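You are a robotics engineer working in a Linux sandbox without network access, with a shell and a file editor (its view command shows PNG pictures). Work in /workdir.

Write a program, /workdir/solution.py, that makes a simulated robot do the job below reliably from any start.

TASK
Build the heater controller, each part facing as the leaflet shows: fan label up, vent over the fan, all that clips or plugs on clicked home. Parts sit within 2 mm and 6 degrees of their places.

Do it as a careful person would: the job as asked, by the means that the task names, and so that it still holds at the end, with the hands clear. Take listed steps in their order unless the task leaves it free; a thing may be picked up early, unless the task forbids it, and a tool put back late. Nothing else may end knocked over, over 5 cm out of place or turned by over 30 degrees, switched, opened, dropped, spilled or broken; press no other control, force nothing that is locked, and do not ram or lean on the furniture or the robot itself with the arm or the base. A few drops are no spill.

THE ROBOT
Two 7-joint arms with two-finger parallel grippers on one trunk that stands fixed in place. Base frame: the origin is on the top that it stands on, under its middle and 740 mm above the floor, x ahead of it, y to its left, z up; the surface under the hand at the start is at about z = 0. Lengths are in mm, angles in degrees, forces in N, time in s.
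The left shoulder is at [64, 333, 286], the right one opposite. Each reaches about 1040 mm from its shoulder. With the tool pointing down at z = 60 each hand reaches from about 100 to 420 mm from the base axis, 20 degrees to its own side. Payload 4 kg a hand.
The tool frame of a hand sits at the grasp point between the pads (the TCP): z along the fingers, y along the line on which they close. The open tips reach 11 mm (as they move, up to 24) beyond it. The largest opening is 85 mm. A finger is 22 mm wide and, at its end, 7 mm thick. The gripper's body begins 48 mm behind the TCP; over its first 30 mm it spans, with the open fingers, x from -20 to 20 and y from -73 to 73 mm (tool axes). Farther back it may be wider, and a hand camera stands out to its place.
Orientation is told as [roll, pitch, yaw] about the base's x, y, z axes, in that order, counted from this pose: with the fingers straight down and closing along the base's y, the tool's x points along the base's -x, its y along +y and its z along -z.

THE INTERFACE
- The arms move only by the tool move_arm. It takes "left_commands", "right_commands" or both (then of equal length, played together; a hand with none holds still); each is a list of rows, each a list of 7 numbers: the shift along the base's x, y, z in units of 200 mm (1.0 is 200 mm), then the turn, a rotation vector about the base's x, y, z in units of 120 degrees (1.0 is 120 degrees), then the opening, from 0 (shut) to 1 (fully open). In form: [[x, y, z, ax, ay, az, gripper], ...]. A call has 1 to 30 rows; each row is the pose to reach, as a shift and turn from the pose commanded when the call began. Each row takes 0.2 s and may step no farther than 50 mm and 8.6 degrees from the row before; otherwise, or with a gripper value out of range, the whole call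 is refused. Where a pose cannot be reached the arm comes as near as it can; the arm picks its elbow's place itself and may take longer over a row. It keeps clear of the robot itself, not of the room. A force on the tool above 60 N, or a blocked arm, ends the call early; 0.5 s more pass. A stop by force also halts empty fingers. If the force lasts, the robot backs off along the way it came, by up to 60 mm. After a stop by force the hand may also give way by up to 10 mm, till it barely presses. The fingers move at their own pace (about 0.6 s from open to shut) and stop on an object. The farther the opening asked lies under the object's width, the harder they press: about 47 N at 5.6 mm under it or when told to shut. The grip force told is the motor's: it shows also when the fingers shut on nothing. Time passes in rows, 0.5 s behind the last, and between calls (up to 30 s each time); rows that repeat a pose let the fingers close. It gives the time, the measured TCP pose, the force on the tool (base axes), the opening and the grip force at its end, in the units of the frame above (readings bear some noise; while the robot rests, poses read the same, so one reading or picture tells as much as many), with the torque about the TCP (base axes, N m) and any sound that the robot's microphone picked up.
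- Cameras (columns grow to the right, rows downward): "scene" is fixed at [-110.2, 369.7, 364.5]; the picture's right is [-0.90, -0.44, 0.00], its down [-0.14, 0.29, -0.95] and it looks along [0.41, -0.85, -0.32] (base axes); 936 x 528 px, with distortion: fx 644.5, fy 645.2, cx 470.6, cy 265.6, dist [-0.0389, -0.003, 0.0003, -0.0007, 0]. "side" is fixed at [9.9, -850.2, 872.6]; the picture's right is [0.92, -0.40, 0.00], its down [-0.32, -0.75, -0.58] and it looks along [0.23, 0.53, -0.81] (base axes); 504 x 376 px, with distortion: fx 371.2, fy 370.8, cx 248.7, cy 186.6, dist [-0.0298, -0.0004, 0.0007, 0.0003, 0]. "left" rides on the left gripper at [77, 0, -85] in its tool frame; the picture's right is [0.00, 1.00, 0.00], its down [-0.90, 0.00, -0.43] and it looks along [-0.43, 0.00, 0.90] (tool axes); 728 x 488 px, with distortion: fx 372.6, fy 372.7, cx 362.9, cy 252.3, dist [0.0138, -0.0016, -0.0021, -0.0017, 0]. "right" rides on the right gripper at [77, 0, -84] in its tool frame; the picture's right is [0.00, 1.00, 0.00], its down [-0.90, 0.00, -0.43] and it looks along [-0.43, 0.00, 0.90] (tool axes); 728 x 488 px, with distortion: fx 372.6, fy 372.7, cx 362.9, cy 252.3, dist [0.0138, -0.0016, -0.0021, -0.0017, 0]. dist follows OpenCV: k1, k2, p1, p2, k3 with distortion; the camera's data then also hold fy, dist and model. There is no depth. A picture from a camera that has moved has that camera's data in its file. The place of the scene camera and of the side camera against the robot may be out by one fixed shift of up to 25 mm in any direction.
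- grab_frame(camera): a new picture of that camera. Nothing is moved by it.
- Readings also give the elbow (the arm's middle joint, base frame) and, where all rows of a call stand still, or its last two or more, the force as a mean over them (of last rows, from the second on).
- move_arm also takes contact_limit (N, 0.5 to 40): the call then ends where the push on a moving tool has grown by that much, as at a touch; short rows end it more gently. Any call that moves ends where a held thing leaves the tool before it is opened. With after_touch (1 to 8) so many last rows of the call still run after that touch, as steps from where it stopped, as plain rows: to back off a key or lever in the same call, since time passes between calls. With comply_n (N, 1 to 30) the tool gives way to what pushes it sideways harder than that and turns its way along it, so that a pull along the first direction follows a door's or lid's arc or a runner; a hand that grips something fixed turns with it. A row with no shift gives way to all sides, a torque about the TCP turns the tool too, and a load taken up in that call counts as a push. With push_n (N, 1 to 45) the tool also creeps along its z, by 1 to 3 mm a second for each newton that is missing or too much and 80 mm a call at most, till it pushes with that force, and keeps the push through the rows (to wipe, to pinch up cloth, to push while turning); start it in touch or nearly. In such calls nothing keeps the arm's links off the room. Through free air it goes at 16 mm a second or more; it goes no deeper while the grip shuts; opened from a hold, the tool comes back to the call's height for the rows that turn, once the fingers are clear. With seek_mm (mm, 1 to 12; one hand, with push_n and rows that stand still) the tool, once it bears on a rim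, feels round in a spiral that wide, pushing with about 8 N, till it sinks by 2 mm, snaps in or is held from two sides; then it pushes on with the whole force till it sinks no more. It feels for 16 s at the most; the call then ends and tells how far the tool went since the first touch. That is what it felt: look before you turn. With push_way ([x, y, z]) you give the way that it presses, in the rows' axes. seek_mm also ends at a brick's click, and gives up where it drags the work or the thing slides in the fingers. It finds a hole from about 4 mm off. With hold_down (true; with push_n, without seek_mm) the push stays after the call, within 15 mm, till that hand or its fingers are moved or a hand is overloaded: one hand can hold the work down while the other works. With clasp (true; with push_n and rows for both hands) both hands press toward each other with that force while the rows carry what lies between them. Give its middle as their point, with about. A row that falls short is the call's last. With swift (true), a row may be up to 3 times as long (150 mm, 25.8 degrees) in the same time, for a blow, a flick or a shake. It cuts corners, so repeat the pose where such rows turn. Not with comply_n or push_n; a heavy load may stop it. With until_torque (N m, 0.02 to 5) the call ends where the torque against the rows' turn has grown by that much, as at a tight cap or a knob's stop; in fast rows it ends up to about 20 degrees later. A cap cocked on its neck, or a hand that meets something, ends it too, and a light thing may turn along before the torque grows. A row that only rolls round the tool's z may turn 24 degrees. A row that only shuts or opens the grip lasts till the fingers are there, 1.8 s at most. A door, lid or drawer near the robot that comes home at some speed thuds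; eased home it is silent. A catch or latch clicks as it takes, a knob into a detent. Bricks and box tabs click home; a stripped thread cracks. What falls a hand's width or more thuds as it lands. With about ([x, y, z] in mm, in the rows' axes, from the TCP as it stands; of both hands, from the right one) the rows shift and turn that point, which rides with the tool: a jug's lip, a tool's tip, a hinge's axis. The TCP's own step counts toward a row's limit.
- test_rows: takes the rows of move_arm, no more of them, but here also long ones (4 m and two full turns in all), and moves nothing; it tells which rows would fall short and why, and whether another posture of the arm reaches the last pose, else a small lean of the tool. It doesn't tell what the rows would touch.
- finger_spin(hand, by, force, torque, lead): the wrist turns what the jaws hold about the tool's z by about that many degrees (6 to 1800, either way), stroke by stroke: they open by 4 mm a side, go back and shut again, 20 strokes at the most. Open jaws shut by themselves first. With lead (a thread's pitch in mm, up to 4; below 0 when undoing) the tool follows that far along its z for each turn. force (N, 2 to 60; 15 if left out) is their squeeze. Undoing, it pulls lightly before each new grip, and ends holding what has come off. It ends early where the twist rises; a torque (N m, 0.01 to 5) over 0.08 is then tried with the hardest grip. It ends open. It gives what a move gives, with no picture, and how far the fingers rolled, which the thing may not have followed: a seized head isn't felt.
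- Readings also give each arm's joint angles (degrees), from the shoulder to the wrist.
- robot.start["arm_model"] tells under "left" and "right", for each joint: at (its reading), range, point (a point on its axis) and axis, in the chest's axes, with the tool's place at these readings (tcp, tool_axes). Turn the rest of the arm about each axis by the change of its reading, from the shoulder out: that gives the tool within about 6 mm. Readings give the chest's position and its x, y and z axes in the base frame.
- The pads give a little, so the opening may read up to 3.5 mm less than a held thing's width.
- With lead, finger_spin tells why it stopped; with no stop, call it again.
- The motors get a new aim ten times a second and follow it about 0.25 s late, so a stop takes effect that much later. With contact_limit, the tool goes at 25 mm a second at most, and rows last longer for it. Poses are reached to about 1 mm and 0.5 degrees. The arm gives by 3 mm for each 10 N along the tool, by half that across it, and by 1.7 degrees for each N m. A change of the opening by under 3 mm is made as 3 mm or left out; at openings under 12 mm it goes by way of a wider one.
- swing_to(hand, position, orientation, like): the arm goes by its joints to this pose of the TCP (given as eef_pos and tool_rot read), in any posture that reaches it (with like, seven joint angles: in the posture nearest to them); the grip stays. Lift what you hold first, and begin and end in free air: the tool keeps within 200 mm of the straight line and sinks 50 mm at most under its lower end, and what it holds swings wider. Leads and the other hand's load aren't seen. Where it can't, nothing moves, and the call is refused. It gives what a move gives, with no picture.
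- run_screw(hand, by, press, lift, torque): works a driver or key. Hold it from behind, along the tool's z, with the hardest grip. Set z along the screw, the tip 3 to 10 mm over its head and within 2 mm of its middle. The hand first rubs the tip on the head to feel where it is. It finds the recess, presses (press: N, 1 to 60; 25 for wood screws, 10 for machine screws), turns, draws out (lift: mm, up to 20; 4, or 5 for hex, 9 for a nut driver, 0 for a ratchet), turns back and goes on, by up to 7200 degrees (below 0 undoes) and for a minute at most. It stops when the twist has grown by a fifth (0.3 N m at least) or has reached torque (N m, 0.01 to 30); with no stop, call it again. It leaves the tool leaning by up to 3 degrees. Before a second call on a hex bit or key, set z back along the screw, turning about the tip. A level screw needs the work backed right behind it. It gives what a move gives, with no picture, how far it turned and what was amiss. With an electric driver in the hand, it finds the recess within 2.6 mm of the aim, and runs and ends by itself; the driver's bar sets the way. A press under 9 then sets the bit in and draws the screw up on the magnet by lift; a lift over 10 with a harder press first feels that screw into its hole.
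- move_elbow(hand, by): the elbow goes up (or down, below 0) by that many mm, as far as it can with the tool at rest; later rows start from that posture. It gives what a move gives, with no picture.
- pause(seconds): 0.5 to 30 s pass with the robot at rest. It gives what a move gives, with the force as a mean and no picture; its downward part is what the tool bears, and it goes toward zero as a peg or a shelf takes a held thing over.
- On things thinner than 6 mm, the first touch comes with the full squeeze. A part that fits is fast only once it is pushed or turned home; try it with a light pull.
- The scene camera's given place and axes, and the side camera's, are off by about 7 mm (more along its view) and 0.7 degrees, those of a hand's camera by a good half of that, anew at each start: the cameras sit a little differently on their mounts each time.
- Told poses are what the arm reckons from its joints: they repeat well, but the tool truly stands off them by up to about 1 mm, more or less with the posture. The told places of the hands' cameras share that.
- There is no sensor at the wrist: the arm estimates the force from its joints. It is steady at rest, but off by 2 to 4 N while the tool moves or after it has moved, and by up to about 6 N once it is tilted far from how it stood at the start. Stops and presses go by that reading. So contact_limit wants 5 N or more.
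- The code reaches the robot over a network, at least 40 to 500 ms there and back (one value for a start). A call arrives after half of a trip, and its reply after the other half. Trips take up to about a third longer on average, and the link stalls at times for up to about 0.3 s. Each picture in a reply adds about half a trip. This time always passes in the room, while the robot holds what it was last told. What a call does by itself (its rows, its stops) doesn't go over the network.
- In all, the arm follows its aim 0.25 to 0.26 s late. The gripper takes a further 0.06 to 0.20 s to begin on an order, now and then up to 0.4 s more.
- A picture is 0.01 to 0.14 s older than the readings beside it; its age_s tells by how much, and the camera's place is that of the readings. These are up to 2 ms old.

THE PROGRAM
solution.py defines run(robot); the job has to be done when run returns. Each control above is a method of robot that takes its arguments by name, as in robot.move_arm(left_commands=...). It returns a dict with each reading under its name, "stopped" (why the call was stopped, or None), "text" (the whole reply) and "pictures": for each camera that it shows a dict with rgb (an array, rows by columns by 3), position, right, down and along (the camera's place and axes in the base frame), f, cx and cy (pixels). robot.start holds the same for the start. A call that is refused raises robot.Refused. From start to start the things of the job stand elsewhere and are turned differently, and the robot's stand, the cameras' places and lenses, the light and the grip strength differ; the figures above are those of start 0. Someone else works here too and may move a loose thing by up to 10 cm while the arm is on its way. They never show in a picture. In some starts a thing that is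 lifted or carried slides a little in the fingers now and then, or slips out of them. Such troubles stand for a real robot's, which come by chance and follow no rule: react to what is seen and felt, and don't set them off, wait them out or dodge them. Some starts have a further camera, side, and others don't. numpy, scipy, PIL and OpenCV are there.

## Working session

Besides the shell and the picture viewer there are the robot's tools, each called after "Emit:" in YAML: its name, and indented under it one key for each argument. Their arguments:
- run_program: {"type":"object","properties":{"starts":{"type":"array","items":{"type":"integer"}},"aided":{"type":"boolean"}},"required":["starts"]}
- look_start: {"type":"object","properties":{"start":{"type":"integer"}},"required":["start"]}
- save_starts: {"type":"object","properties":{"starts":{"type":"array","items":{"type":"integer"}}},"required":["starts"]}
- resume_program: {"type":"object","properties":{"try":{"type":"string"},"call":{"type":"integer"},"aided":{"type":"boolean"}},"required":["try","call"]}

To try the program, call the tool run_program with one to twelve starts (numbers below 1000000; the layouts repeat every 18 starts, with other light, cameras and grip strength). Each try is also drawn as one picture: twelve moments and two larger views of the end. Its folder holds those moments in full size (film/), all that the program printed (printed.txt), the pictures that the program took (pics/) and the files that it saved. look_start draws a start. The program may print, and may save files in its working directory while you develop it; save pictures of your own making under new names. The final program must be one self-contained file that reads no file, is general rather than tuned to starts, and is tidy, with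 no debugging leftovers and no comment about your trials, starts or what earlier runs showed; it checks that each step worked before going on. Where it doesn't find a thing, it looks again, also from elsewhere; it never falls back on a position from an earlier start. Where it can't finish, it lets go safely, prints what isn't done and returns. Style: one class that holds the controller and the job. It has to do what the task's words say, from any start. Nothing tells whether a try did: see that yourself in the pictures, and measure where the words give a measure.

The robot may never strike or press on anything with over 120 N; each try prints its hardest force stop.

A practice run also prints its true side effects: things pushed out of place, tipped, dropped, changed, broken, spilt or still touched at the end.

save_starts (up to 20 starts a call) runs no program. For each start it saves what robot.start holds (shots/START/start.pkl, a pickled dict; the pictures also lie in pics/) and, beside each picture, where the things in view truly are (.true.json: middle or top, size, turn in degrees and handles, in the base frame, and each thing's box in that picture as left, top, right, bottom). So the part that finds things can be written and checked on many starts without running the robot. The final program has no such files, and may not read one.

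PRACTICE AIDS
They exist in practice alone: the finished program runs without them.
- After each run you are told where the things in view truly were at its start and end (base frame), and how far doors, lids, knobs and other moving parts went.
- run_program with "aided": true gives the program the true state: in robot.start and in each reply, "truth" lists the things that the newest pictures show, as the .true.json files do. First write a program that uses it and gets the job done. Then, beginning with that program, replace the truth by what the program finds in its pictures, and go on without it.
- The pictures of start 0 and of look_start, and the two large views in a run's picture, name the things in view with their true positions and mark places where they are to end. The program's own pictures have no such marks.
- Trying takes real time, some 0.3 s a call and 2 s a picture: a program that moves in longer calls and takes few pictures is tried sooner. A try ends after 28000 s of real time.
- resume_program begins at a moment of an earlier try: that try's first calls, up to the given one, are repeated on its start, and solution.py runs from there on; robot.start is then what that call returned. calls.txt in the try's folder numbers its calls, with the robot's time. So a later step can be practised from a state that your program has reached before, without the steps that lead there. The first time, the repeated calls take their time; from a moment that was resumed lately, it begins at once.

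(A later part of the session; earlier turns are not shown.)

```bash
cd /workdir && cat dev/p_head.py dev/p_parts.py
```

```text
from functools import lru_cache
from types import SimpleNamespace

import cv2
import numpy as np
from scipy.spatial.transform import Rotation

# Materials: the colour of a face that looks up and of one that does not, with the bench balanced.
MATERIALS = {
    'bench': ((120, 150, 125), (120, 150, 125)),
    'unknown': ((0, 0, 0), (0, 0, 0)),
    'grey': ((160, 161, 160), (56, 57, 57)),
    'black': ((55, 55, 55), (24, 28, 24)),
    'hole': ((35, 25, 20), (25, 20, 16)),
    'white': ((235, 232, 220), (86, 90, 76)),
    'metal': ((205, 202, 195), (92, 88, 78)),
    'orange': ((222, 124, 62), (80, 40, 14)),
    'yellow': ((231, 200, 62), (80, 70, 19)),
    'red': ((209, 67, 58), (68, 26, 20)),
    'blue': ((76, 120, 193), (31, 50, 72)),
    'purple': ((140, 105, 178), (38, 29, 54)),
    'lime': ((125, 222, 128), (38, 88, 43)),
    'laminate': ((60, 146, 79), (20, 55, 28)),
    'lcd': ((145, 154, 128), (145, 154, 128)),
    'copper': ((217, 143, 77), (217, 143, 77)),
}
MATERIAL = {name: k for k, name in enumerate(MATERIALS)}
UNKNOWN = MATERIAL['unknown']
COLOURS = np.array([top for top, _ in MATERIALS.values()], float)
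FEATURES = np.array([[0.2, 0.7, 0.3], [0.2, -0.7, 0.3], [0.2, 0.0, -0.6]], np.float32)
PALETTE = np.array([c for top, side in MATERIALS.values() for c in (side, top)], float)
SHADES = PALETTE @ FEATURES
CUBE = np.array([[x, y, z] for x in (-1, 1) for y in (-1, 1) for z in (-1, 1)])
RING = np.array([[np.cos(a), np.sin(a), z] for a in np.arange(16) * np.pi / 8 for z in (-1, 1)])
LATTICE = np.stack(np.meshgrid(*[[-0.4, -0.13, 0.13, 0.4]] * 3), -1).reshape(-1, 3)
MOUNT_SPREAD = np.array([8, 8, 8, 2, 2, 2])
ON_BENCH = np.eye(6)[[0, 1, 5]]


def box(material, width, depth, z0, z1, x=0.0, y=0.0):
    return [[x, y, (z0 + z1) / 2, width / 2, depth / 2, (z1 - z0) / 2, 0, MATERIAL[material]]]


def rod(material, diameter, z0, z1, x=0.0, y=0.0):
    return [[x, y, (z0 + z1) / 2, diameter / 2, diameter / 2, (z1 - z0) / 2, 1, MATERIAL[material]]]


def fence(material, width, depth, wall, z0, z1, x=0.0, y=0.0):
    return [solid for s in (1, -1) for solid in
            box(material, width, wall, z0, z1, x, y + s * (depth - wall) / 2)
            + box(material, wall, depth, z0, z1, x + s * (width - wall) / 2, y)]



def kind(solids, host, seats, turns, grips, tip, entry, floor=0.0, centre=(0, 0)):
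    """A part. Its seats are told in its host's frame; turns is how many turns about its z look alike.
    grips maps the directions in which the fingers may close to its width; they meet it at centre,
    their tips at height tip and above floor. entry is how far above a seat it first touches."""
    return SimpleNamespace(solids=np.array(solids, float), host=host, seats=seats, turns=turns, grips=grips,
                           point=np.array([*centre, tip], float), entry=entry, floor=floor)


def all_round(width):
    return dict.fromkeys(range(0, 360, 15), width)


def two_ways(along_x, along_y):
    return {0: along_x, 90: along_y, 180: along_x, 270: along_y}


def one_way(along_y):
    return {90: along_y, 270: along_y}


ROUND = 360
PINS = [(x, y) for x in (-73, 17) for y in (21, -21)]
HOLES = [(x + 28, y) for x, y in PINS]
SHAFTS = [(-62, -30), (62, -30)]
# The parts in the leaflet's order. The base's x points to the fan, its y away from the front.
KINDS = {
    'base': kind(
        box('grey', 187, 119, 0, 5) + fence('grey', 180.3, 112.1, 3.2, 5, 12)
        + fence('grey', 47, 47, 3.2, 5, 11.3, 59, 26) + fence('grey', 26.9, 40.9, 3.2, 5, 11.3, 47, -30)
        + fence('grey', 20, 30.7, 3.2, 5, 11.3, 75, -30)
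        + [solid for x, y in PINS for solid in rod('grey', 4.9, 5, 24, x, y)],
        None, [], 1, {}, tip=0, entry=0),
    'spacer': kind(
        rod('orange', 12, 0, 10) + rod('hole', 5.3, -0.05, 10.05),
        'base', [(x, y, 5) for x, y in PINS], ROUND, all_round(12), tip=3.5, entry=20),
    'board': kind(
        box('laminate', 104, 56, 0, 2)
        + fence('black', 17.2, 21.1, 2.4, 2, 8.7, -29) + fence('black', 17.2, 21.1, 2.4, 2, 8.7, -9)
        + fence('black', 19.3, 33.1, 2.4, 2, 8.7, 12) + fence('lime', 14.2, 25.2, 2.4, 2, 8.7, 30.6)
        + [solid for x, y in HOLES for solid in rod('hole', 5.7, -0.05, 2.05, x, y)],
        'base', [(-28, 0, 15)], 1, one_way(33.1), tip=3.5, entry=10, floor=2, centre=(11, 0)),
    'clip': kind(
        rod('yellow', 13, 0, 11.5) + rod('hole', 5, -0.05, 0),
        'base', [(x, y, 17) for x, y in PINS], ROUND, all_round(13), tip=4, entry=8),
    'relay': kind(
        box('black', 12, 16, 0, 7) + box('blue', 16, 19, 7, 22),
        'board', [(-29, 0, 2), (-9, 0, 2)], 2, two_ways(16, 19), tip=13, entry=7, floor=11.6),
    'radio': kind(
        box('black', 14, 28, 0, 7.5) + box('red', 18, 34, 7.5, 9.1) + box('metal', 16, 18, 9.1, 17, 0, -5)
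        + box('copper', 14, 9, 9.1, 9.2, 0, 11),
        'board', [(12, 0, 2)], 1, one_way(18), tip=10.5, entry=7, floor=9.1, centre=(0, -5)),
    'plug': kind(
        box('black', 9, 20, 0, 7) + box('lime', 12, 22, 7, 20),
        'board', [(30.6, 0, 2)], 2, two_ways(12, 22), tip=13, entry=7, floor=11.6),
    'fan': kind(
        box('black', 40, 40, 0, 20) + rod('white', 15.6, 20, 20.1),
        'base', [(59, 26, 5)], 4, two_ways(40, 40), tip=9.5, entry=7, floor=7),
    'sensor': kind(
        box('white', 13, 24, 0, 24),
        'base', [(75, -30, 5)], 2, two_ways(13, 24), tip=11, entry=7, floor=7),
    'power': kind(
        box('purple', 20, 34, 0, 21) + box('white', 13, 28, 21, 21.1),
        'base', [(47, -30, 5)], 2, two_ways(20, 34), tip=10, entry=7, floor=7),
    'hood': kind(
        box('black', 187, 119, 0, 42) + fence('black', 56.4, 34.5, 3, 42, 50)
        + fence('white', 46.3, 42.3, 1.7, 42, 42.1, 61, 26)
        + [solid for x, y in SHAFTS for solid in rod('metal', 10, 42, 44, x, y) + rod('metal', 5.7, 44, 52, x, y)],
        'base', [(0, 0, 5)], 1, two_ways(56.4, 34.5), tip=43.5, entry=7, floor=42),
    'display': kind(
        box('white', 50, 28, 0, 19) + box('lcd', 44, 22, 19, 19.1) + box('black', 44, 8, 19, 19.12, 0, -7),
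        'hood', [(0, 0, 42)], 1, two_ways(50, 28), tip=10.5, entry=8, floor=8),
    'knob': kind(
        rod('red', 20, 0, 14) + rod('hole', 6, -0.05, 0),
        'hood', [(x, y, 44) for x, y in SHAFTS], ROUND, all_round(20), tip=4, entry=8),
}
# The board is handed over on a block, and the relays and the plug on their sides.
BOARD_REST = np.array(box('unknown', 100, 52, -13, 0))
LYING = ('relay', 'plug')
```

```bash
cd /workdir && cat dev/p_job.py
```

```text
# ---------------------------------------------------------------- the job

HANDS = ('left', 'right')
SEAT_TILTS = (0, 6, -6, 12, -12, 18, -18, 25, -25, 32, -32)
PICK_TILTS = SEAT_TILTS + (39, -39, 45, -45, 51, 57)
CRAMPED = (np.inf, 3.0, 1.2, 0.3, 0.0)
LOOK_HEIGHT = 45.0
GIVE = np.array([0.15, 0.15, 0.3])
WITH_HEIGHT = np.eye(6)[[0, 1, 2, 5]]


class Builder:
    """Builds the heater controller. A step that goes wrong raises RuntimeError."""

    def __init__(self, robot):
        self.robot, self.state = robot, robot.start
        self.grip = dict.fromkeys(HANDS, 85.0)
        self.mount = dict.fromkeys(HANDS, np.eye(4))
        self.white = dict.fromkeys(HANDS)
        self.parked = set()
        self.things, self.fixtures, self.overviews = [], [(POSTS, np.eye(4))], []
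        self.ground = self.on_bench = self.held = None

    # ---- moving

    def tool(self, hand):
        R = Rotation.from_euler('xyz', self.state[hand + '_tool_rot'], degrees=True).as_matrix()
        return pose(R, self.state[hand + '_eef_pos']) @ DOWN

    def force(self, hand):
        return np.array(self.state[hand + '_force'], float)

    def rows(self, hand, poses):
        start = self.tool(hand)
        return {hand + '_commands': [
            [*((P[:3, 3] - start[:3, 3]) / 200).tolist(), *(rotation_vector(P @ inverse(start)) / 120).tolist(),
             self.grip[hand] / 85] for P in poses]}

    def play(self, hand, poses, **options):
        """Move through poses; tells whether nothing stopped the arm."""
        self.parked.discard(hand)
        for first in range(0, len(poses), 20):
            self.state = self.robot.move_arm(**self.rows(hand, poses[first:first + 20]), **options)
            if self.state['stopped']:
                return False
        return True

    def follow(self, hand, poses, **options):
        """Move through poses that have to be reached."""
        if not self.play(hand, poses, **options):
            raise RuntimeError(f'the {hand} arm was stopped: {self.state["stopped"]}')
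        distance, angle = apart(self.tool(hand), poses[-1])
        if distance > 5 or angle > 3:
            raise RuntimeError(f'the {hand} arm fell short')

    def glide(self, hand, goal, exact=False, **options):
        """Move straight to a pose; if exact, take out what error is left."""
        self.follow(hand, line(self.tool(hand), goal), **options)
        for _ in range(2 * exact):
            distance, angle = apart(self.tool(hand), goal)
            if distance > 0.2 or angle > 0.15:
                self.follow(hand, [goal])

    def set_grip(self, hand, opening):
        self.grip[hand] = float(np.clip(opening, 0, 85))
        self.play(hand, [self.tool(hand)] * 3)

    def can_follow(self, hand, poses):
        picks = np.unique(np.linspace(0, len(poses) - 1, 30).round().astype(int))
        try:
            reply = self.robot.test_rows(**self.rows(hand, [poses[k] for k in picks]))
        except self.robot.Refused:
            return False
        return hand + ' hand would fall short' not in reply

    def scene(self, *without):
        """The known things that stand somewhere, as models with their poses."""
        return [(t.kind.solids, t.T) for t in self.things
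                if not any(t is other for other in without + (self.held and self.held.thing,))]

    def maps(self, *without):
        return terrain(self.ground, self.scene(*without) + self.fixtures)

    def travel(self, hand, goal, opening=None):
        """Go to a pose over whatever stands in the way."""
        points = hand_points(round(max(self.state[hand + '_finger_gap'], opening or 0)))
        if self.held:
            points = np.r_[points, apply(self.held.T, part_points(self.held.thing.name))]
        poses = route(hand, self.tool(hand), goal, points, self.maps())
        if poses is None:
            raise RuntimeError(f'no free way for the {hand} hand')
        if opening is not None:
            self.grip[hand] = opening
        self.follow(hand, poses)

    def park(self, hand):
        """Take an arm out of the other's way."""
        if hand in self.parked:
            return
        maps, roll = self.maps(), np.clip(wrist_of(hand, self.tool(hand))[1], -90, 90)
        for azimuth in (95, 120, 70, 45):
            azimuth *= 1 if hand == 'left' else -1
            goal = stance(round_shoulder(hand, 340, azimuth, 300), azimuth + 180 + roll)
            poses = route(hand, self.tool(hand), goal, hand_points(85), maps)
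            if poses and self.can_follow(hand, poses):
                self.follow(hand, poses)
                self.parked.add(hand)
                return

    # ---- seeing

    def look(self, hand):
        picture = self.robot.grab_frame(camera=hand)['pictures'][hand]
        told = pose(np.array([picture['right'], picture['down'], picture['along']]).T, picture['position'])
        view = make_view(picture, told @ self.mount[hand], self.white[hand])
        view.told, view.hand, self.white[hand] = told, hand, view.white
        view.blind = self.fixtures + [(finger_solids(self.state[hand + '_finger_gap']), self.tool(hand))]
        return view

    def survey(self):
        """Look all round with both hands, find the parts, and learn the cameras and the ground."""
        for hand in HANDS:
            start = self.tool(hand)
            out = start[:3, 3] - SHOULDERS[hand]
            goal = pose(start[:3, :3], round_shoulder(hand, min(np.hypot(*out[:2]), 430), heading(out), 370))
            self.follow(hand, line(start, goal))
        for hand in HANDS:
            start = self.tool(hand)
            side = np.copysign(1, self.state[hand + '_joint angles'][6] * (1 if hand == 'right' else -1))
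            for roll in (135, 45, -45, -135):
                goal = stance(start[:3, 3], heading(wrist_of(hand, start)[0]) + 180 + side * roll)
                self.follow(hand, line(self.tool(hand), goal) + [goal])
                self.overviews.append(self.look(hand))
        found = sight_things(self.overviews, KINDS)
        self.things = [t for name, kind in KINDS.items()
                       for t in [t for t in found if t.name == name][:len(kind.seats) or 1]]
        for hand in HANDS:
            self.mount[hand] = adjust(self.things, hand)
        for view in self.overviews:
            view.T = view.told @ self.mount[view.hand]
        self.ground, self.on_bench = foreign_heights(self.overviews, self.scene())

    def named(self, name):
        return [t for t in self.things if t.name == name]

    def refit(self, thing, view, free=None):
        """Measure a thing near where it is expected; tells whether it is there."""
        if free is None:
            free = ON_BENCH[:2] if thing.kind.turns == ROUND and abs(thing.T[2, 2]) > 0.9 else ON_BENCH
        others = self.scene(thing)
        if self.held:
            others.append((self.held.thing.kind.solids, self.tool(view.hand) @ self.held.T))
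        T, quality = refine([view], thing.kind.solids, thing.T, others, (12, 6, 3, 2), free)
        score = np.sqrt(quality) * agreement(view, thing.kind.solids, T, others)
        self.trace('refit', thing, view, T, others, quality, score)
        if score < 0.4:
            return False
        motion = T @ inverse(thing.T)
        for moved in [t for t in self.things if t.seated] if thing.seated else [thing]:
            moved.T = motion @ moved.T
        return True

    def trace(self, *_):
        pass

    # ---- planning

    def options(self, kind, T, tilts, maps, caution=1.0):
        """The ways in which a hand can be on a part at T, cheapest first."""
        found = []
        for grasp in grasps(kind, T, tilts):
            strains = [strain(hand, grasp.P) for hand in HANDS]
            if np.isfinite(min(strains)):
                cost = (caution * CRAMPED[room(maps, apply(grasp.P, grasp_points(grasp.width)))]
                        + abs(grasp.tilt) / 40 + abs(grasp.offset) / 10)
                found += [SimpleNamespace(hand=hand, cost=cost + s, **vars(grasp))
                          for hand, s in zip(HANDS, strains) if np.isfinite(cost + s)]
        return sorted(found, key=lambda o: o.cost)

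    def seat_pose(self, thing, seat):
        return self.named(thing.kind.host)[0].T @ shift(*seat)

    def plans(self, thing, seat):
        """Ways to take a part to its seat, or to a free spot from where it can go there."""
        kind, maps = thing.kind, self.maps(thing)
        ends = self.options(kind, self.seat_pose(thing, seat), SEAT_TILTS, maps, 0.35)
        if not ends:
            return []
        plans = []
        for take in self.options(kind, thing.T, PICK_TILTS, maps):
            cost = take.cost + 0.5 * (take.hand in self.parked)
            if thing.T[2, 2] > 0.9:
                for end in ends:
                    spin = end.direction - take.direction
                    if ((end.hand, end.tilt, end.offset) == (take.hand, take.tilt, take.offset)
                            and spin * kind.turns % 360 == 0):
                        turning = abs(wrist_of(end.hand, end.P)[1] - wrist_of(take.hand, take.P)[1]) / 400
                        plans.append(SimpleNamespace(
                            thing=thing, take=take, goal=end.P, spin=spin,
                            cost=cost + end.cost + abs(take.tilt) / 8 + turning + 0.8 * (thing.name in LYING and spin != 0)))
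            for roll, upright in rolls(take, thing.T):
                plans.append(SimpleNamespace(
                    thing=thing, take=take, goal=None, roll=roll, builder=ends[0].hand, near=ends[0].P[:3, 3],
                    cost=cost + ends[0].cost + 5 * (2 - upright) + abs(take.tilt + roll - 6) / 40))
        return plans

    def free_spot(self, plan, maps):
        """The tool pose that sets a part down where there is room to take it again."""
        take, solids = plan.take, plan.thing.kind.solids
        held = inverse(take.P) @ plan.thing.T
        points, heights = grid_points(4), maps[0][2::4, 2::4]
        size = np.linalg.norm(np.ptp(bounds(solids), axis=0)) / 2
        clear, wide = (4 * CELL * cv2.distanceTransform((self.on_bench & (heights < limit)).astype(np.uint8),
                                                        cv2.DIST_L2, 5) - size for limit in (1, 70))
        merit = (np.minimum(clear, 55) / 8 + np.minimum(wide, 150) / 40
                 - sum(np.linalg.norm(points - p, axis=2) for p in (take.P[:3, 3], plan.near)) / 300)
        for hand in (take.hand, plan.builder):
            merit -= np.maximum(np.abs(np.linalg.norm((points - SHOULDERS[hand])[..., :2], axis=2) - 470) - 140, 0) / 8
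        merit[clear < 12] = -np.inf
        best = (np.inf, None)
        for _ in range(10):
            spot = np.unravel_index(merit.argmax(), merit.shape)
            for yaw in range(0, 360, 20):
                P = stance((0, 0, 0), yaw, take.tilt + plan.roll)
                low = min(apply(P @ held, corners(solids))[:, 2].min() - 0.4,
                          apply(P, grasp_points(take.width))[:, 2].min() - 1.4)
                P = shift(*(points[spot] - middle_of(solids, P @ held))[:2], -low) @ P
                cost = (strain(take.hand, P) + CRAMPED[room(maps, apply(P, grasp_points(take.width)))] - merit[spot]
                        + abs(wrist_of(take.hand, P)[1] - wrist_of(take.hand, take.P)[1]) / 200)
                if cost < best[0] and (P @ held)[2, 2] < 0.9:
                    cost += min((o.cost for o in self.options(plan.thing.kind, P @ held, (-39, 51), maps)
                                 if any(roll for roll, _ in rolls(o, P @ held))), default=np.inf)
                best = min(best, (cost, P), key=lambda b: b[0])
            merit[np.linalg.norm(points - points[spot], axis=2) < 40] = -np.inf
        return best[1]

    def choose(self, things, seat):
        """The cheapest plan for any of these parts that an arm can really carry out."""
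        for plan in sorted((p for t in things for p in self.plans(t, seat)), key=lambda p: p.cost)[:60]:
            take, hand, maps = plan.take, plan.take.hand, self.maps(plan.thing)
            plan.direct = plan.goal is not None
            plan.goal = plan.goal if plan.direct else self.free_spot(plan, maps)
            if plan.goal is None:
                continue
            over, hover = shift(z=LOOK_HEIGHT) @ take.P, shift(z=plan.thing.kind.entry + 14) @ plan.goal
            load = apply(inverse(take.P) @ plan.thing.T, part_points(plan.thing.name))
            way = route(hand, self.tool(hand), over, hand_points(round(take.width + SPARE)), self.maps())
            carry = way and route(hand, shift(z=20) @ take.P, hover, np.r_[hand_points(round(take.width)), load], maps)
            if carry:
                self.park(HANDS[hand == 'left'])
                if self.can_follow(hand, way + [take.P] * 4 + carry + [plan.goal] * 4):
                    return plan
        raise RuntimeError('no way to take it there')

    # ---- handling

    def pick(self, plan):
        """Look at the part from close by, and take it. Tells whether it lay where the plan has it."""
        thing, take, hand = plan.thing, plan.take, plan.take.hand
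        held = inverse(take.P) @ thing.T
        self.travel(hand, shift(z=LOOK_HEIGHT) @ take.P, take.width + SPARE)
        if not self.refit(thing, self.look(hand)):
            raise RuntimeError('it is not where it was')
        P = thing.T @ inverse(held)
        distance, angle = apart(P, take.P)
        if distance > 7 or angle > 8:
            return False
        self.glide(hand, shift(z=25) @ P)
        self.glide(hand, P, exact=True, contact_limit=12)
        off = inverse(self.tool(hand)) @ P
        self.set_grip(hand, 0)
        self.check_grip(hand, take.width)
        if thing.name == 'board' and thing.T[2, 3] > 6:
            self.fixtures.append((BOARD_REST, thing.T))
        self.held = SimpleNamespace(thing=thing, hand=hand, width=take.width,
                                    T=twist(np.r_[off[:3, 3], rotation_vector(off)] * [1, 0, 1, 0, 1, 0]) @ held)
        self.glide(hand, shift(z=20) @ P)
        self.check_grip(hand, take.width)
        return True

    def check_grip(self, hand, width):
        if not width - 4.5 < self.state[hand + '_finger_gap'] < width + 1.5:
            raise RuntimeError('it is not in the fingers')

    def let_go(self, T):
        """Open the fingers from a part that stands at T, and rise."""
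        hand, self.held.thing.T = self.held.hand, T
        self.set_grip(hand, self.held.width + SPARE - 2)
        self.held = None
        self.glide(hand, shift(z=LOOK_HEIGHT) @ self.tool(hand))

    def set_down(self, plan):
        hand, solids = plan.take.hand, plan.thing.kind.solids
        self.travel(hand, shift(z=20) @ plan.goal)
        self.check_grip(hand, self.held.width)
        self.play(hand, line(self.tool(hand), plan.goal), contact_limit=8)
        T = self.tool(hand) @ self.held.T
        self.let_go(resting(solids, squared(T), *middle_of(solids, T)[:2]))

    def insert(self, plan, seat):
        thing, hand, kind = plan.thing, plan.take.hand, plan.thing.kind
        self.travel(hand, shift(z=kind.entry + 14) @ plan.goal)
        self.check_grip(hand, self.held.width)
        view = self.look(hand)
        if not self.refit(self.named(kind.host)[0], view, WITH_HEIGHT):
            raise RuntimeError(f'the {kind.host} is not where it was')
        self.trace('held', thing, view)
        S = self.seat_pose(thing, seat) @ turn('z', plan.spin)
        goal = S @ inverse(self.held.T)
        self.glide(hand, shift(z=kind.entry + 2) @ goal, exact=True)
        self.press(hand, goal, kind)
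        self.let_go(S)
        thing.seated = True
        self.trace('seated', thing, self.look(hand))

    def fit(self, name, seat):
        for _ in range(5):
            plan = self.choose([t for t in self.named(name) if not t.seated], seat)
            self.trace('plan', plan)
            if self.pick(plan):
                if plan.direct:
                    return self.insert(plan, seat)
                self.set_down(plan)
        raise RuntimeError('too many tries')

    def build(self):
        self.survey()
        self.named('base')[0].seated = True
        for name, kind in KINDS.items():
            for seat in kind.seats:
                self.fit(name, seat)


def run(robot):
    Builder(robot).build()
```

```bash
cd /workdir && cat dev/p_vision.py dev/p_find.py
```

```text
# ---------------------------------------------------------------- geometry

def pose(R=None, t=(0, 0, 0)):
    T = np.eye(4)
    if R is not None:
        T[:3, :3] = R
    T[:3, 3] = t
    return T


def turn(axis, degrees):
    vector = np.eye(3)['xyz'.index(axis)] if isinstance(axis, str) else np.asarray(axis, float)
    return pose(cv2.Rodrigues(vector * np.radians(degrees))[0])


def shift(x=0.0, y=0.0, z=0.0):
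    return pose(t=(x, y, z))


def inverse(T):
    return pose(T[:3, :3].T, -T[:3, :3].T @ T[:3, 3])


def apply(T, points):
    return np.asarray(points, float) @ T[:3, :3].T + T[:3, 3]


def rotation_vector(R):
    return Rotation.from_matrix(R[:3, :3]).as_rotvec(degrees=True)


def twist(x):
    """A small motion: a shift in mm and a rotation vector in degrees."""
    return pose(cv2.Rodrigues(np.radians(np.asarray(x[3:], float)))[0], x[:3])


def nudged(T, x):
    """A pose moved by a small motion about its own origin, in the base's axes."""
    return shift(*T[:3, 3]) @ twist(x) @ pose(T[:3, :3])


def apart(A, B):
    """Distance and angle between two poses."""
    return (np.linalg.norm(A[:3, 3] - B[:3, 3]),
            np.linalg.norm(rotation_vector(A[:3, :3].T @ B[:3, :3])))


def heading(v):
    return np.degrees(np.arctan2(v[1], v[0]))


def wrap(degrees):
    return (degrees + 180.0) % 360.0 - 180.0


# ---------------------------------------------------------------- pictures

def make_view(picture, camera, white=None):
    """A pinhole picture, balanced so that the bench has its nominal colour."""
    K = np.array([[picture['f'], 0, picture['cx']], [0, picture['fy'], picture['cy']], [0, 0, 1]])
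    rgb = np.asarray(picture['rgb'])
    maps = cv2.initUndistortRectifyMap(K, np.asarray(picture['dist'], float), None, K,
                                       rgb.shape[1::-1], cv2.CV_32FC1)
    rgb = cv2.remap(rgb, *maps, cv2.INTER_CUBIC, borderMode=cv2.BORDER_REPLICATE).astype(np.float32)
    r, g, b = rgb[::4, ::4].reshape(-1, 3).T
    bench = (g > 1.1 * r) & (g < 1.6 * r) & (g > 1.04 * b) & (g < 1.45 * b) & (g > 60)
    if white is None or bench.mean() > 0.08:
        seen = np.median([r[bench], g[bench], b[bench]], axis=1) if bench.any() else COLOURS[0]
        white = (COLOURS[0] / seen).astype(np.float32)
    rgb = cv2.GaussianBlur(rgb * white, (0, 0), 0.6)
    tint = rgb[..., ::2] - rgb[..., 1:2] * np.float32(COLOURS[0, ::2] / COLOURS[0, 1])
    bench = (np.linalg.norm(tint, axis=2) < 0.1 * rgb[..., 1] + 1.5) & (rgb[..., 1] > 22)
    return SimpleNamespace(K=K, T=camera, rgb=rgb, white=white, feature=rgb @ FEATURES, bench=bench,
                           size=np.array(rgb.shape[1::-1]), blind=[])


def project(view, points):
    c = apply(inverse(view.T), points)
    return c[..., :2] / np.maximum(c[..., 2:], 1e-3) * view.K[[0, 1], [0, 1]] + view.K[:2, 2]


def rays(view, pixels):
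    n = (np.asarray(pixels, float) - view.K[:2, 2]) / view.K[[0, 1], [0, 1]]
    return np.concatenate([n, np.ones(n.shape[:-1] + (1,))], -1) @ view.T[:3, :3].T


def on_level(view, pixels, z):
    d = rays(view, pixels)
    return view.T[:3, 3] + d * (z - view.T[2, 3]) / np.minimum(d[..., 2:], -1e-3)


def in_picture(view, pixels, border=2):
    return ((pixels >= border) & (pixels <= view.size - 1 - border)).all(-1)


def sample(image, pixels):
    """Bilinear values of a picture at any array of pixel positions."""
    flat = np.asarray(pixels, np.float32).reshape(-1, 2)
    rows = np.resize(flat, (len(flat) // 1024 + 1, 1024, 2))
    values = cv2.remap(image, rows, None, cv2.INTER_LINEAR, borderMode=cv2.BORDER_REPLICATE)
    return values.reshape((-1,) + image.shape[2:])[:len(flat)].reshape(pixels.shape[:-1] + image.shape[2:])


def cast(solids, T, origin, directions):
    """Where rays first meet a model: depth, material, and the height of the surface normal."""
    o = apply(inverse(T), origin)
    d = (directions @ T[:3, :3]).astype(np.float32)
    d[np.abs(d) < 1e-7] = 1e-7
    centre, half = (solids[:, :3] - o).astype(np.float32), solids[:, 3:6].astype(np.float32)
    middle = [centre[:, k, None] / d[:, k] for k in range(3)]
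    spread = [half[:, k, None] / np.abs(d[:, k]) for k in range(3)]
    round_ = solids[:, 6] > 0
    if round_.any():
        c, a = centre[round_], (d[:, :2] ** 2).sum(1)
        miss = (c[:, :1] * d[:, 1] - c[:, 1:2] * d[:, 0]) ** 2 / a
        depth = (half[round_, :1] ** 2 - miss) / a
        middle[0][round_] = middle[1][round_] = c[:, :2] @ d[:, :2].T / a
        spread[0][round_] = spread[1][round_] = np.sign(depth) * np.sqrt(np.abs(depth))
    enter = np.array([m - s for m, s in zip(middle, spread)])
    near = enter.max(0)
    far = np.minimum(np.minimum(middle[0] + spread[0], middle[1] + spread[1]), middle[2] + spread[2])
    near[(near > far) | (near <= 0)] = np.inf
    first, ray = near.argmin(0), np.arange(len(d))
    depth = near[first, ray]
    axis = enter[:, first, ray].argmax(0)
    normal = -np.eye(3)[axis] * np.sign(d)
    curved = round_[first] & (axis < 2) & np.isfinite(depth)
    normal[curved, :2] = ((d[curved, :2] * depth[curved, None] - centre[first[curved], :2])
                          / half[first[curved], :1])
    return depth, solids[first, 7].astype(int), normal @ T[2, :3]


def render(view, scene, pixels):
    """For each pixel: depth, material (0 is the bench), whether it faces up, and the thing's index."""
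    d = rays(view, pixels)
    depth = np.full(len(d), np.inf)
    material, up, owner = np.zeros(len(d), int), np.ones(len(d), bool), np.full(len(d), -1)
    for index, (solids, T) in enumerate(list(scene) + view.blind):
        outline = apply(T, corners(solids))
        near = np.arange(len(d))
        if apply(inverse(view.T), outline)[:, 2].min() > 1:
            outline = project(view, outline)
            near = np.flatnonzero(((pixels >= outline.min(0)) & (pixels <= outline.max(0))).all(1))
        if len(near):
            t, m, nz = cast(solids, T, view.T[:3, 3], d[near])
            won = t < depth[near]
            k = near[won]
            depth[k], material[k], up[k], owner[k] = t[won], m[won], nz[won] > 0.6, index
    return depth, material, up, owner


def bounds(solids):
    return (solids[:, :3] - solids[:, 3:6]).min(0), (solids[:, :3] + solids[:, 3:6]).max(0)


def corners(solids):
    low, high = bounds(solids)
    return np.where(CUBE > 0, high, low)


def edge_points(solids, eye, spacing):
    """Points on a model's edges and outlines as seen from eye: solid, unit position, tangent."""
    index, unit, tangent = [], [], []

    def line(k, at, axis):
        n = int(min(2 * solids[k, 3 + axis] / spacing, 24))
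        points = np.tile(np.asarray(at, float), (n, 1))
        points[:, axis] = (2 * np.arange(n) + 1.0) / max(n, 1) - 1
        index.append(np.full(n, k))
        unit.append(points * np.where(np.arange(3) == axis, 0.92, 1))
        tangent.append(np.tile(np.eye(3)[axis], (n, 1)))

    for k, s in enumerate(solids):
        levels = (1, -1) if s[5] > 0.2 else (1,)
        if s[6]:
            a = np.linspace(0, 2 * np.pi, max(10, int(2 * np.pi * s[3] / spacing)), endpoint=False)
            for z in levels:
                index.append(np.full(len(a), k))
                unit.append(np.c_[np.cos(a), np.sin(a), np.full(len(a), z)])
                tangent.append(np.c_[-np.sin(a), np.cos(a), 0 * a])
            v = eye[:2] - s[:2]
            if np.linalg.norm(v) > s[3]:
                for side in (1, -1):
                    a = np.arctan2(v[1], v[0]) + side * np.arccos(s[3] / np.linalg.norm(v))
                    line(k, (np.cos(a), np.sin(a), 0), 2)
        else:
            for side in (1, -1):
                for z in levels:
                    line(k, (0, side, z), 0)
                    line(k, (side, 0, z), 1)
                line(k, (side, 1, 0), 2)
                line(k, (side, -1, 0), 2)
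    return np.concatenate(index), np.concatenate(unit), np.concatenate(tangent)


def predict_edges(view, solids, T, others=()):
    """The visible edge points of a model, each with the colour step expected across it."""
    eye = apply(inverse(T), view.T[:3, 3])
    spacing = max(1.0, 3.0 * np.linalg.norm(eye) / view.K[0, 0])
    index, unit, tangent = edge_points(solids, eye, spacing)
    points = solids[index, :3] + unit * solids[index, 3:6]
    at = project(view, apply(T, points))
    along = project(view, apply(T, points + 0.1 * tangent)) - at
    along /= np.linalg.norm(along, axis=1, keepdims=True) + 1e-9
    normal = along[:, ::-1] * [1, -1]
    scene = [(solids, T)] + list(others)
    distance = apply(inverse(view.T) @ T, points)[:, 2]
    keep = np.flatnonzero(in_picture(view, at, 4) & (distance > 10))
    keep = keep[render(view, scene, at[keep])[0] > distance[keep] - 0.4]
    probes = at[keep] + np.array([-1.1, -0.1, 0.1, 1.1])[:, None, None] * normal[keep]
    _, material, up, _ = (a.reshape(4, -1) for a in render(view, scene, probes.reshape(-1, 2)))
    shade = 2 * material + up
    step = SHADES[shade[2]] - SHADES[shade[1]]
    contrast = np.linalg.norm(step, axis=1)
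    good = ((shade[0] == shade[1]) & (shade[2] == shade[3]) & (contrast > 6)
            & (material != UNKNOWN).all(0))
    keep = keep[good]
    return SimpleNamespace(view=view, points=points[keep], normal=normal[keep], contrast=contrast[good],
                           step=step[good] / contrast[good, None], index=index[keep], unit=unit[keep])


def match_edges(edges, T, reach):
    """Look along each edge point's normal for its colour step; store where it is and how sure."""
    view, normal = edges.view, edges.normal
    at = project(view, apply(T, edges.points))
    offsets = np.arange(-reach - 1.0, reach + 1.01, 0.5)
    line = at[:, None] + offsets[:, None] * normal[:, None]
    sideways = (normal[:, ::-1] * [1, -1])[:, None]
    profile = sum(sample(view.feature, line + k * sideways) for k in (-1, 0, 1)) / 3
    profile = np.einsum('nsc,nc->ns', profile, edges.step)
    slope, offsets = profile[:, 3:] - profile[:, :-3], offsets[:-3] + 0.75
    inner = slope[:, 1:-1]
    peak = (inner >= slope[:, :-2]) & (inner >= slope[:, 2:])
    best = (peak * inner * np.exp(-(offsets[1:-1] / reach) ** 2)).argmax(1) + 1
    row = np.arange(len(best))
    a, b, c = slope[row, best - 1], slope[row, best], slope[row, best + 1]
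    fraction = np.clip(0.5 * (a - c) / np.minimum(a - 2 * b + c, -1e-6), -0.5, 0.5)
    edges.found = (at * normal).sum(1) + offsets[best] + 0.5 * fraction
    edges.weight = peak[row, best - 1] * np.clip((b - 2.0) / np.minimum(0.3 * edges.contrast + 2, 14), 0, 1)


def edge_error(edges, T):
    return (project(edges.view, apply(T, edges.points)) * edges.normal).sum(1) - edges.found


def refine(views, solids, T, others=(), reaches=(8, 4, 2.5), free=ON_BENCH):
    """Fit a model's pose to its edges. Gives the pose and the share of its edges that were found."""
    free = np.asarray(free)
    for reach in reaches:
        sets = [e for e in (predict_edges(v, solids, T, others) for v in views) if len(e.points)]
        if sum(len(e.points) for e in sets) < 8:
            return T, 0.0
        for edges in sets:
            match_edges(edges, T, reach)
        weight = np.concatenate([e.weight for e in sets])

        def errors(x, sets=sets, T=T):
            return np.concatenate([edge_error(e, nudged(T, x @ free)) for e in sets])

        x, error = robust_solve(errors, len(free), weight, np.geomspace(0.6 * reach, 0.25 * reach, 4))
        T = nudged(T, x @ free)
    return T, float(np.mean(weight * np.exp(-0.5 * (error / 0.9) ** 2)))


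def robust_solve(errors, count, weight, scales, stiffness=0.02):
    """Reweighted least squares on a linearised problem; gives the solution and its errors."""
    start = errors(np.zeros(count))
    J = np.array([errors(0.1 * e) - start for e in np.eye(count)]).T / 0.1
    x = np.zeros(count)
    for scale in np.repeat(scales, 2):
        w = weight / (1 + ((start + J @ x) / scale) ** 2) ** 2
        x = -np.linalg.solve(J.T @ (J * w[:, None]) + np.eye(count) * stiffness, J.T @ (w * start))
    return x, start + J @ x


def likeness(rgb, colour):
    """How well pixels match a material's colour, allowing for shade and some glare (0 to 1)."""
    light, level = rgb.mean(-1), colour.mean(-1)
    tint, own = rgb - light[..., None], colour - level[..., None]
    share = np.clip((tint * own).sum(-1) / ((own * own).sum(-1) + 1), 0.35, 1.8)
    off_tint = np.linalg.norm(tint - share[..., None] * own, axis=-1) / (11 + 0.09 * np.linalg.norm(tint, axis=-1))
    off_light = np.maximum(np.maximum(0.55 * level - light, light - 1.3 * level - 35), 0) / 20
    return np.exp(-0.5 * (off_tint ** 2 + off_light ** 2))


def patch(view, solids, T, count):
    """A grid of about count pixels over a model and a rim around it, and the area that each stands for."""
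    outline = project(view, apply(T, corners(solids)))
    rim = 2 + 0.1 * np.ptp(outline, axis=0).min()
    low, high = np.maximum(outline.min(0) - rim, 0), np.minimum(outline.max(0) + rim, view.size - 1)
    step = max(1, int(np.sqrt(np.prod(np.maximum(high - low, 0)) / count) + 0.5))
    x, y = np.meshgrid(*(np.arange(int(a), int(b) + 1, step) for a, b in zip(low, high)))
    return np.c_[x.ravel(), y.ravel()], step ** 2


def agreement(view, solids, T, others=(), count=500):
    """How well the colours on and around a model match the picture (0 to 1)."""
    pixels, _ = patch(view, solids, T, count)
    if len(pixels) < 20:
        return 0.0
    _, material, up, owner = render(view, [(solids, T)] + list(others), pixels)
    bench = view.bench[pixels[:, 1], pixels[:, 0]]
    own = (owner == 0) & (material != UNKNOWN)
    if own.sum() < 8:
        return 0.0
    shade = 2 * material[own] + up[own]
    rgb, around = view.rgb[pixels[:, 1], pixels[:, 0]], bench[owner < 0]
    if around.sum() > 5:
        rgb = rgb * np.clip(110 / np.median(rgb[owner < 0, 1][around]), 1, 2.5)
    match = likeness(rgb[own], PALETTE[shade]) * ~(bench & up)[own]
    weight = np.bincount(shade)[shade] ** -0.4 * np.where(up[own], 1, 0.5)
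    return float(np.average(match, weights=weight) * (0.3 + 0.7 * (around.sum() + 1) / (len(around) + 1)))


def hidden(view, scene, margin=3):
    """The pixels that the given things cover."""
    mask = np.zeros(view.size[::-1], np.uint8)
    for solids, T in scene:
        for solid in solids:
            points = apply(T, outline_points(solid))
            ahead = apply(inverse(view.T), points)[:, 2] > 5
            if ahead.sum() > 2:
                hull = cv2.convexHull(np.clip(project(view, points[ahead]), -3e4, 3e4).astype(np.int32))
                cv2.fillConvexPoly(mask, hull, 1)
    return cv2.dilate(mask, np.ones((2 * margin + 1,) * 2, np.uint8)) > 0


def outline_points(solid):
    """The corners of a box or a ring of points at both ends of a rod."""
    return solid[:3] + solid[3:6] * (RING if solid[6] else CUBE)


def blobs(view, mask):
    """Middle, area and median colour of each patch of a mask."""
    mask = cv2.morphologyEx(mask.astype(np.uint8), cv2.MORPH_OPEN, np.ones((3, 3), np.uint8))
    _, _, stats, middles = cv2.connectedComponentsWithStats(mask, connectivity=4)
    return [(middle, stat[4]) for stat, middle in zip(stats[1:], middles[1:]) if stat[4] > 25]


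def resting(solids, R, x=0.0, y=0.0, level=0.0):
    """The pose of a model turned by R whose middle is over (x, y) and that stands on a level."""
    low, high = bounds(solids)
    T = R @ shift(*(-(low + high) / 2))
    return shift(x, y, level - apply(T, corners(solids))[:, 2].min()) @ T


def squared(T):
    """The turn of a pose, corrected so that its steepest axis is plumb."""
    axis = T[:3, np.abs(T[2, :3]).argmax()]
    correction = np.cross(axis * np.sign(axis[2]), [0, 0, 1])
    size = np.linalg.norm(correction)
    return turn(correction / max(size, 1e-9), np.degrees(np.arcsin(size))) @ pose(T[:3, :3])


def settle_on_blob(view, solids, T, middle, marks, others):
    """Move a model over the bench till it shows where a blob does. Gives the pose and its area."""
    area, z = 0, middle_of(solids, T)[2]
    for _ in range(2):
        pixels, each = patch(view, solids, T, 300)
        if len(pixels) < 20:
            break
        _, material, _, owner = render(view, [(solids, T)] + others, pixels)
        shown = pixels[(owner == 0) & (np.isin(material, marks) if marks else True)]
        area = len(shown) * each
        if area:
            T = shift(*(on_level(view, middle, z) - on_level(view, shown.mean(0), z))) @ T
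    return T, area


def middle_of(solids, T):
    return apply(T, np.mean(bounds(solids), axis=0))


def share_seen(view, solids, T, others=()):
    """The part of a model that is in the picture and that nothing else hides."""
    points = apply(T, np.mean(bounds(solids), axis=0) + np.ptp(bounds(solids), axis=0) * LATTICE)
    pixels, distance = project(view, points), apply(inverse(view.T), points)[:, 2]
    return float(np.mean(in_picture(view, pixels) & (distance > 10) & (render(view, others, pixels)[0] > distance)))


def recognise(view, kind, middle, area, rests, marks=(), others=()):
    """The best pose of a kind of part for a blob, and its score (0 to 1)."""
    solids, others, trials = kind.solids, list(others), []
    for R, level, span in rests:
        start = resting(solids, R, level=level)
        x, y, _ = on_level(view, middle, middle_of(solids, start)[2])
        for k, yaw in enumerate(np.arange(0, span, 20)):
            T, shown = settle_on_blob(view, solids, shift(x, y) @ turn('z', yaw) @ start, middle, marks, others)
            if not 0.55 * area < shown < 1.7 * area:
                if k == 0 and not 0.4 * area < shown < 2.5 * area:
                    break
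                continue
            trials.append((agreement(view, solids, T, others, 300), T))
            if k == 3 and max(t[0] for t in trials) < 0.2:
                break
    best = (0.0, None)
    trials.sort(key=lambda t: -t[0])
    for match, T in trials[:4]:
        if match > max(0.25, 0.7 * trials[0][0]):
            reach = np.clip(0.13 * np.sqrt(area), 3, 16)
            T, quality = refine([view], solids, T, others, np.geomspace(reach, 2.5, 2 + int(reach / 5)))
            seen = min(1.0, share_seen(view, solids, T, others) / 0.8)
            best = max(best, (np.sqrt(quality * seen) * agreement(view, solids, T, others), T), key=lambda b: b[0])
    return best


def adjust(things, hand):
    """Find how a hand's camera really sits, by fitting it together with the things that it saw."""
    seen = []
    for thing in things:
        sets = []
        for _, view, T in thing.sightings:
            if view.hand == hand:
                sets.append(predict_edges(view, thing.kind.solids, T))
                match_edges(sets[-1], T, 2.5)
        if sets:
            seen.append((thing, sets))
    weight = [e.weight / (1 + len(e.weight) / 300) for _, sets in seen for e in sets]
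    mount, poses = np.zeros(6), [thing.T for thing, _ in seen]

    def errors(x):
        camera, out = twist(mount + x[:6]), []
        for (_, sets), T, step in zip(seen, poses, x[6:].reshape(-1, 3)):
            for edges in sets:
                edges.view.T = edges.view.told @ camera
                out.append(edge_error(edges, nudged(T, step @ ON_BENCH)))
        return np.concatenate(out + [(mount + x[:6]) / MOUNT_SPREAD])

    weight = np.concatenate(weight + [np.full(6, 4.0)])
    for scales in ((30, 10, 3), (3, 1, 0.7)):
        x, _ = robust_solve(errors, 6 + 3 * len(seen), weight, scales)
        mount = mount + x[:6]
        poses = [nudged(T, step @ ON_BENCH) for T, step in zip(poses, x[6:].reshape(-1, 3))]
    for (thing, _), T in zip(seen, poses):
        thing.T = T
    return twist(mount)


def rests(name, any_way=False):
    """The ways in which a part may lie: its turn, the level under it, and the span of unlike yaws."""
    kind = KINDS[name]
    upright, side = (np.eye(4), 0, 360 / kind.turns), (turn('y', -90), 0, 360)
    usual = [side] if name in LYING else [(np.eye(4), 13, 360)] if name == 'board' else [upright]
    if not any_way or name == 'base':
        return usual
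    ways = usual + [upright if name in LYING + ('board',) else side]
    if name != 'spacer':
        ways.append((turn('y', 180), 0, 360 / kind.turns))
    if kind.turns <= 2:
        ways.append((turn('x', 90), 0, 360))
    if kind.turns == 1:
        ways += [(turn('y', 90), 0, 360), (turn('x', -90), 0, 360)]
    return ways


def nearest_alike(kind, T, reference):
    """Of the poses that look like T, the one turned least from the reference."""
    return min((T @ turn('z', a) for a in np.arange(kind.turns) * 360 / kind.turns),
               key=lambda U: -np.trace(U[:3, :3].T @ reference[:3, :3]))


def sight_things(views, names, scene=(), any_way=False):
    """The parts of the named kinds that pictures show apart from a known scene, best first."""
    sightings, things = [], []
    for view in views:
        for middle, area in blobs(view, ~view.bench & ~hidden(view, view.blind + list(scene))):
            if rays(view, middle)[2] < -0.3:
                for name in names:
                    score, T = recognise(view, KINDS[name], middle, area, rests(name, any_way), (), scene)
                    if score > 0.3:
                        sightings.append((score, name, view, T))
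    for score, name, view, T in sorted(sightings, key=lambda s: -s[0]):
        kind = KINDS[name]
        middle = middle_of(kind.solids, T)
        same = [t for t in things if np.linalg.norm(middle_of(t.kind.solids, t.T) - middle) < 28]
        if not same:
            things.append(SimpleNamespace(name=name, kind=kind, T=T, score=score, seated=False,
                                          sightings=[(score, view, T)]))
        elif same[0].name == name:
            T = nearest_alike(kind, T, same[0].T)
            if apart(T, same[0].T)[1] < 15:
                same[0].sightings.append((score, view, T))
    return things
```

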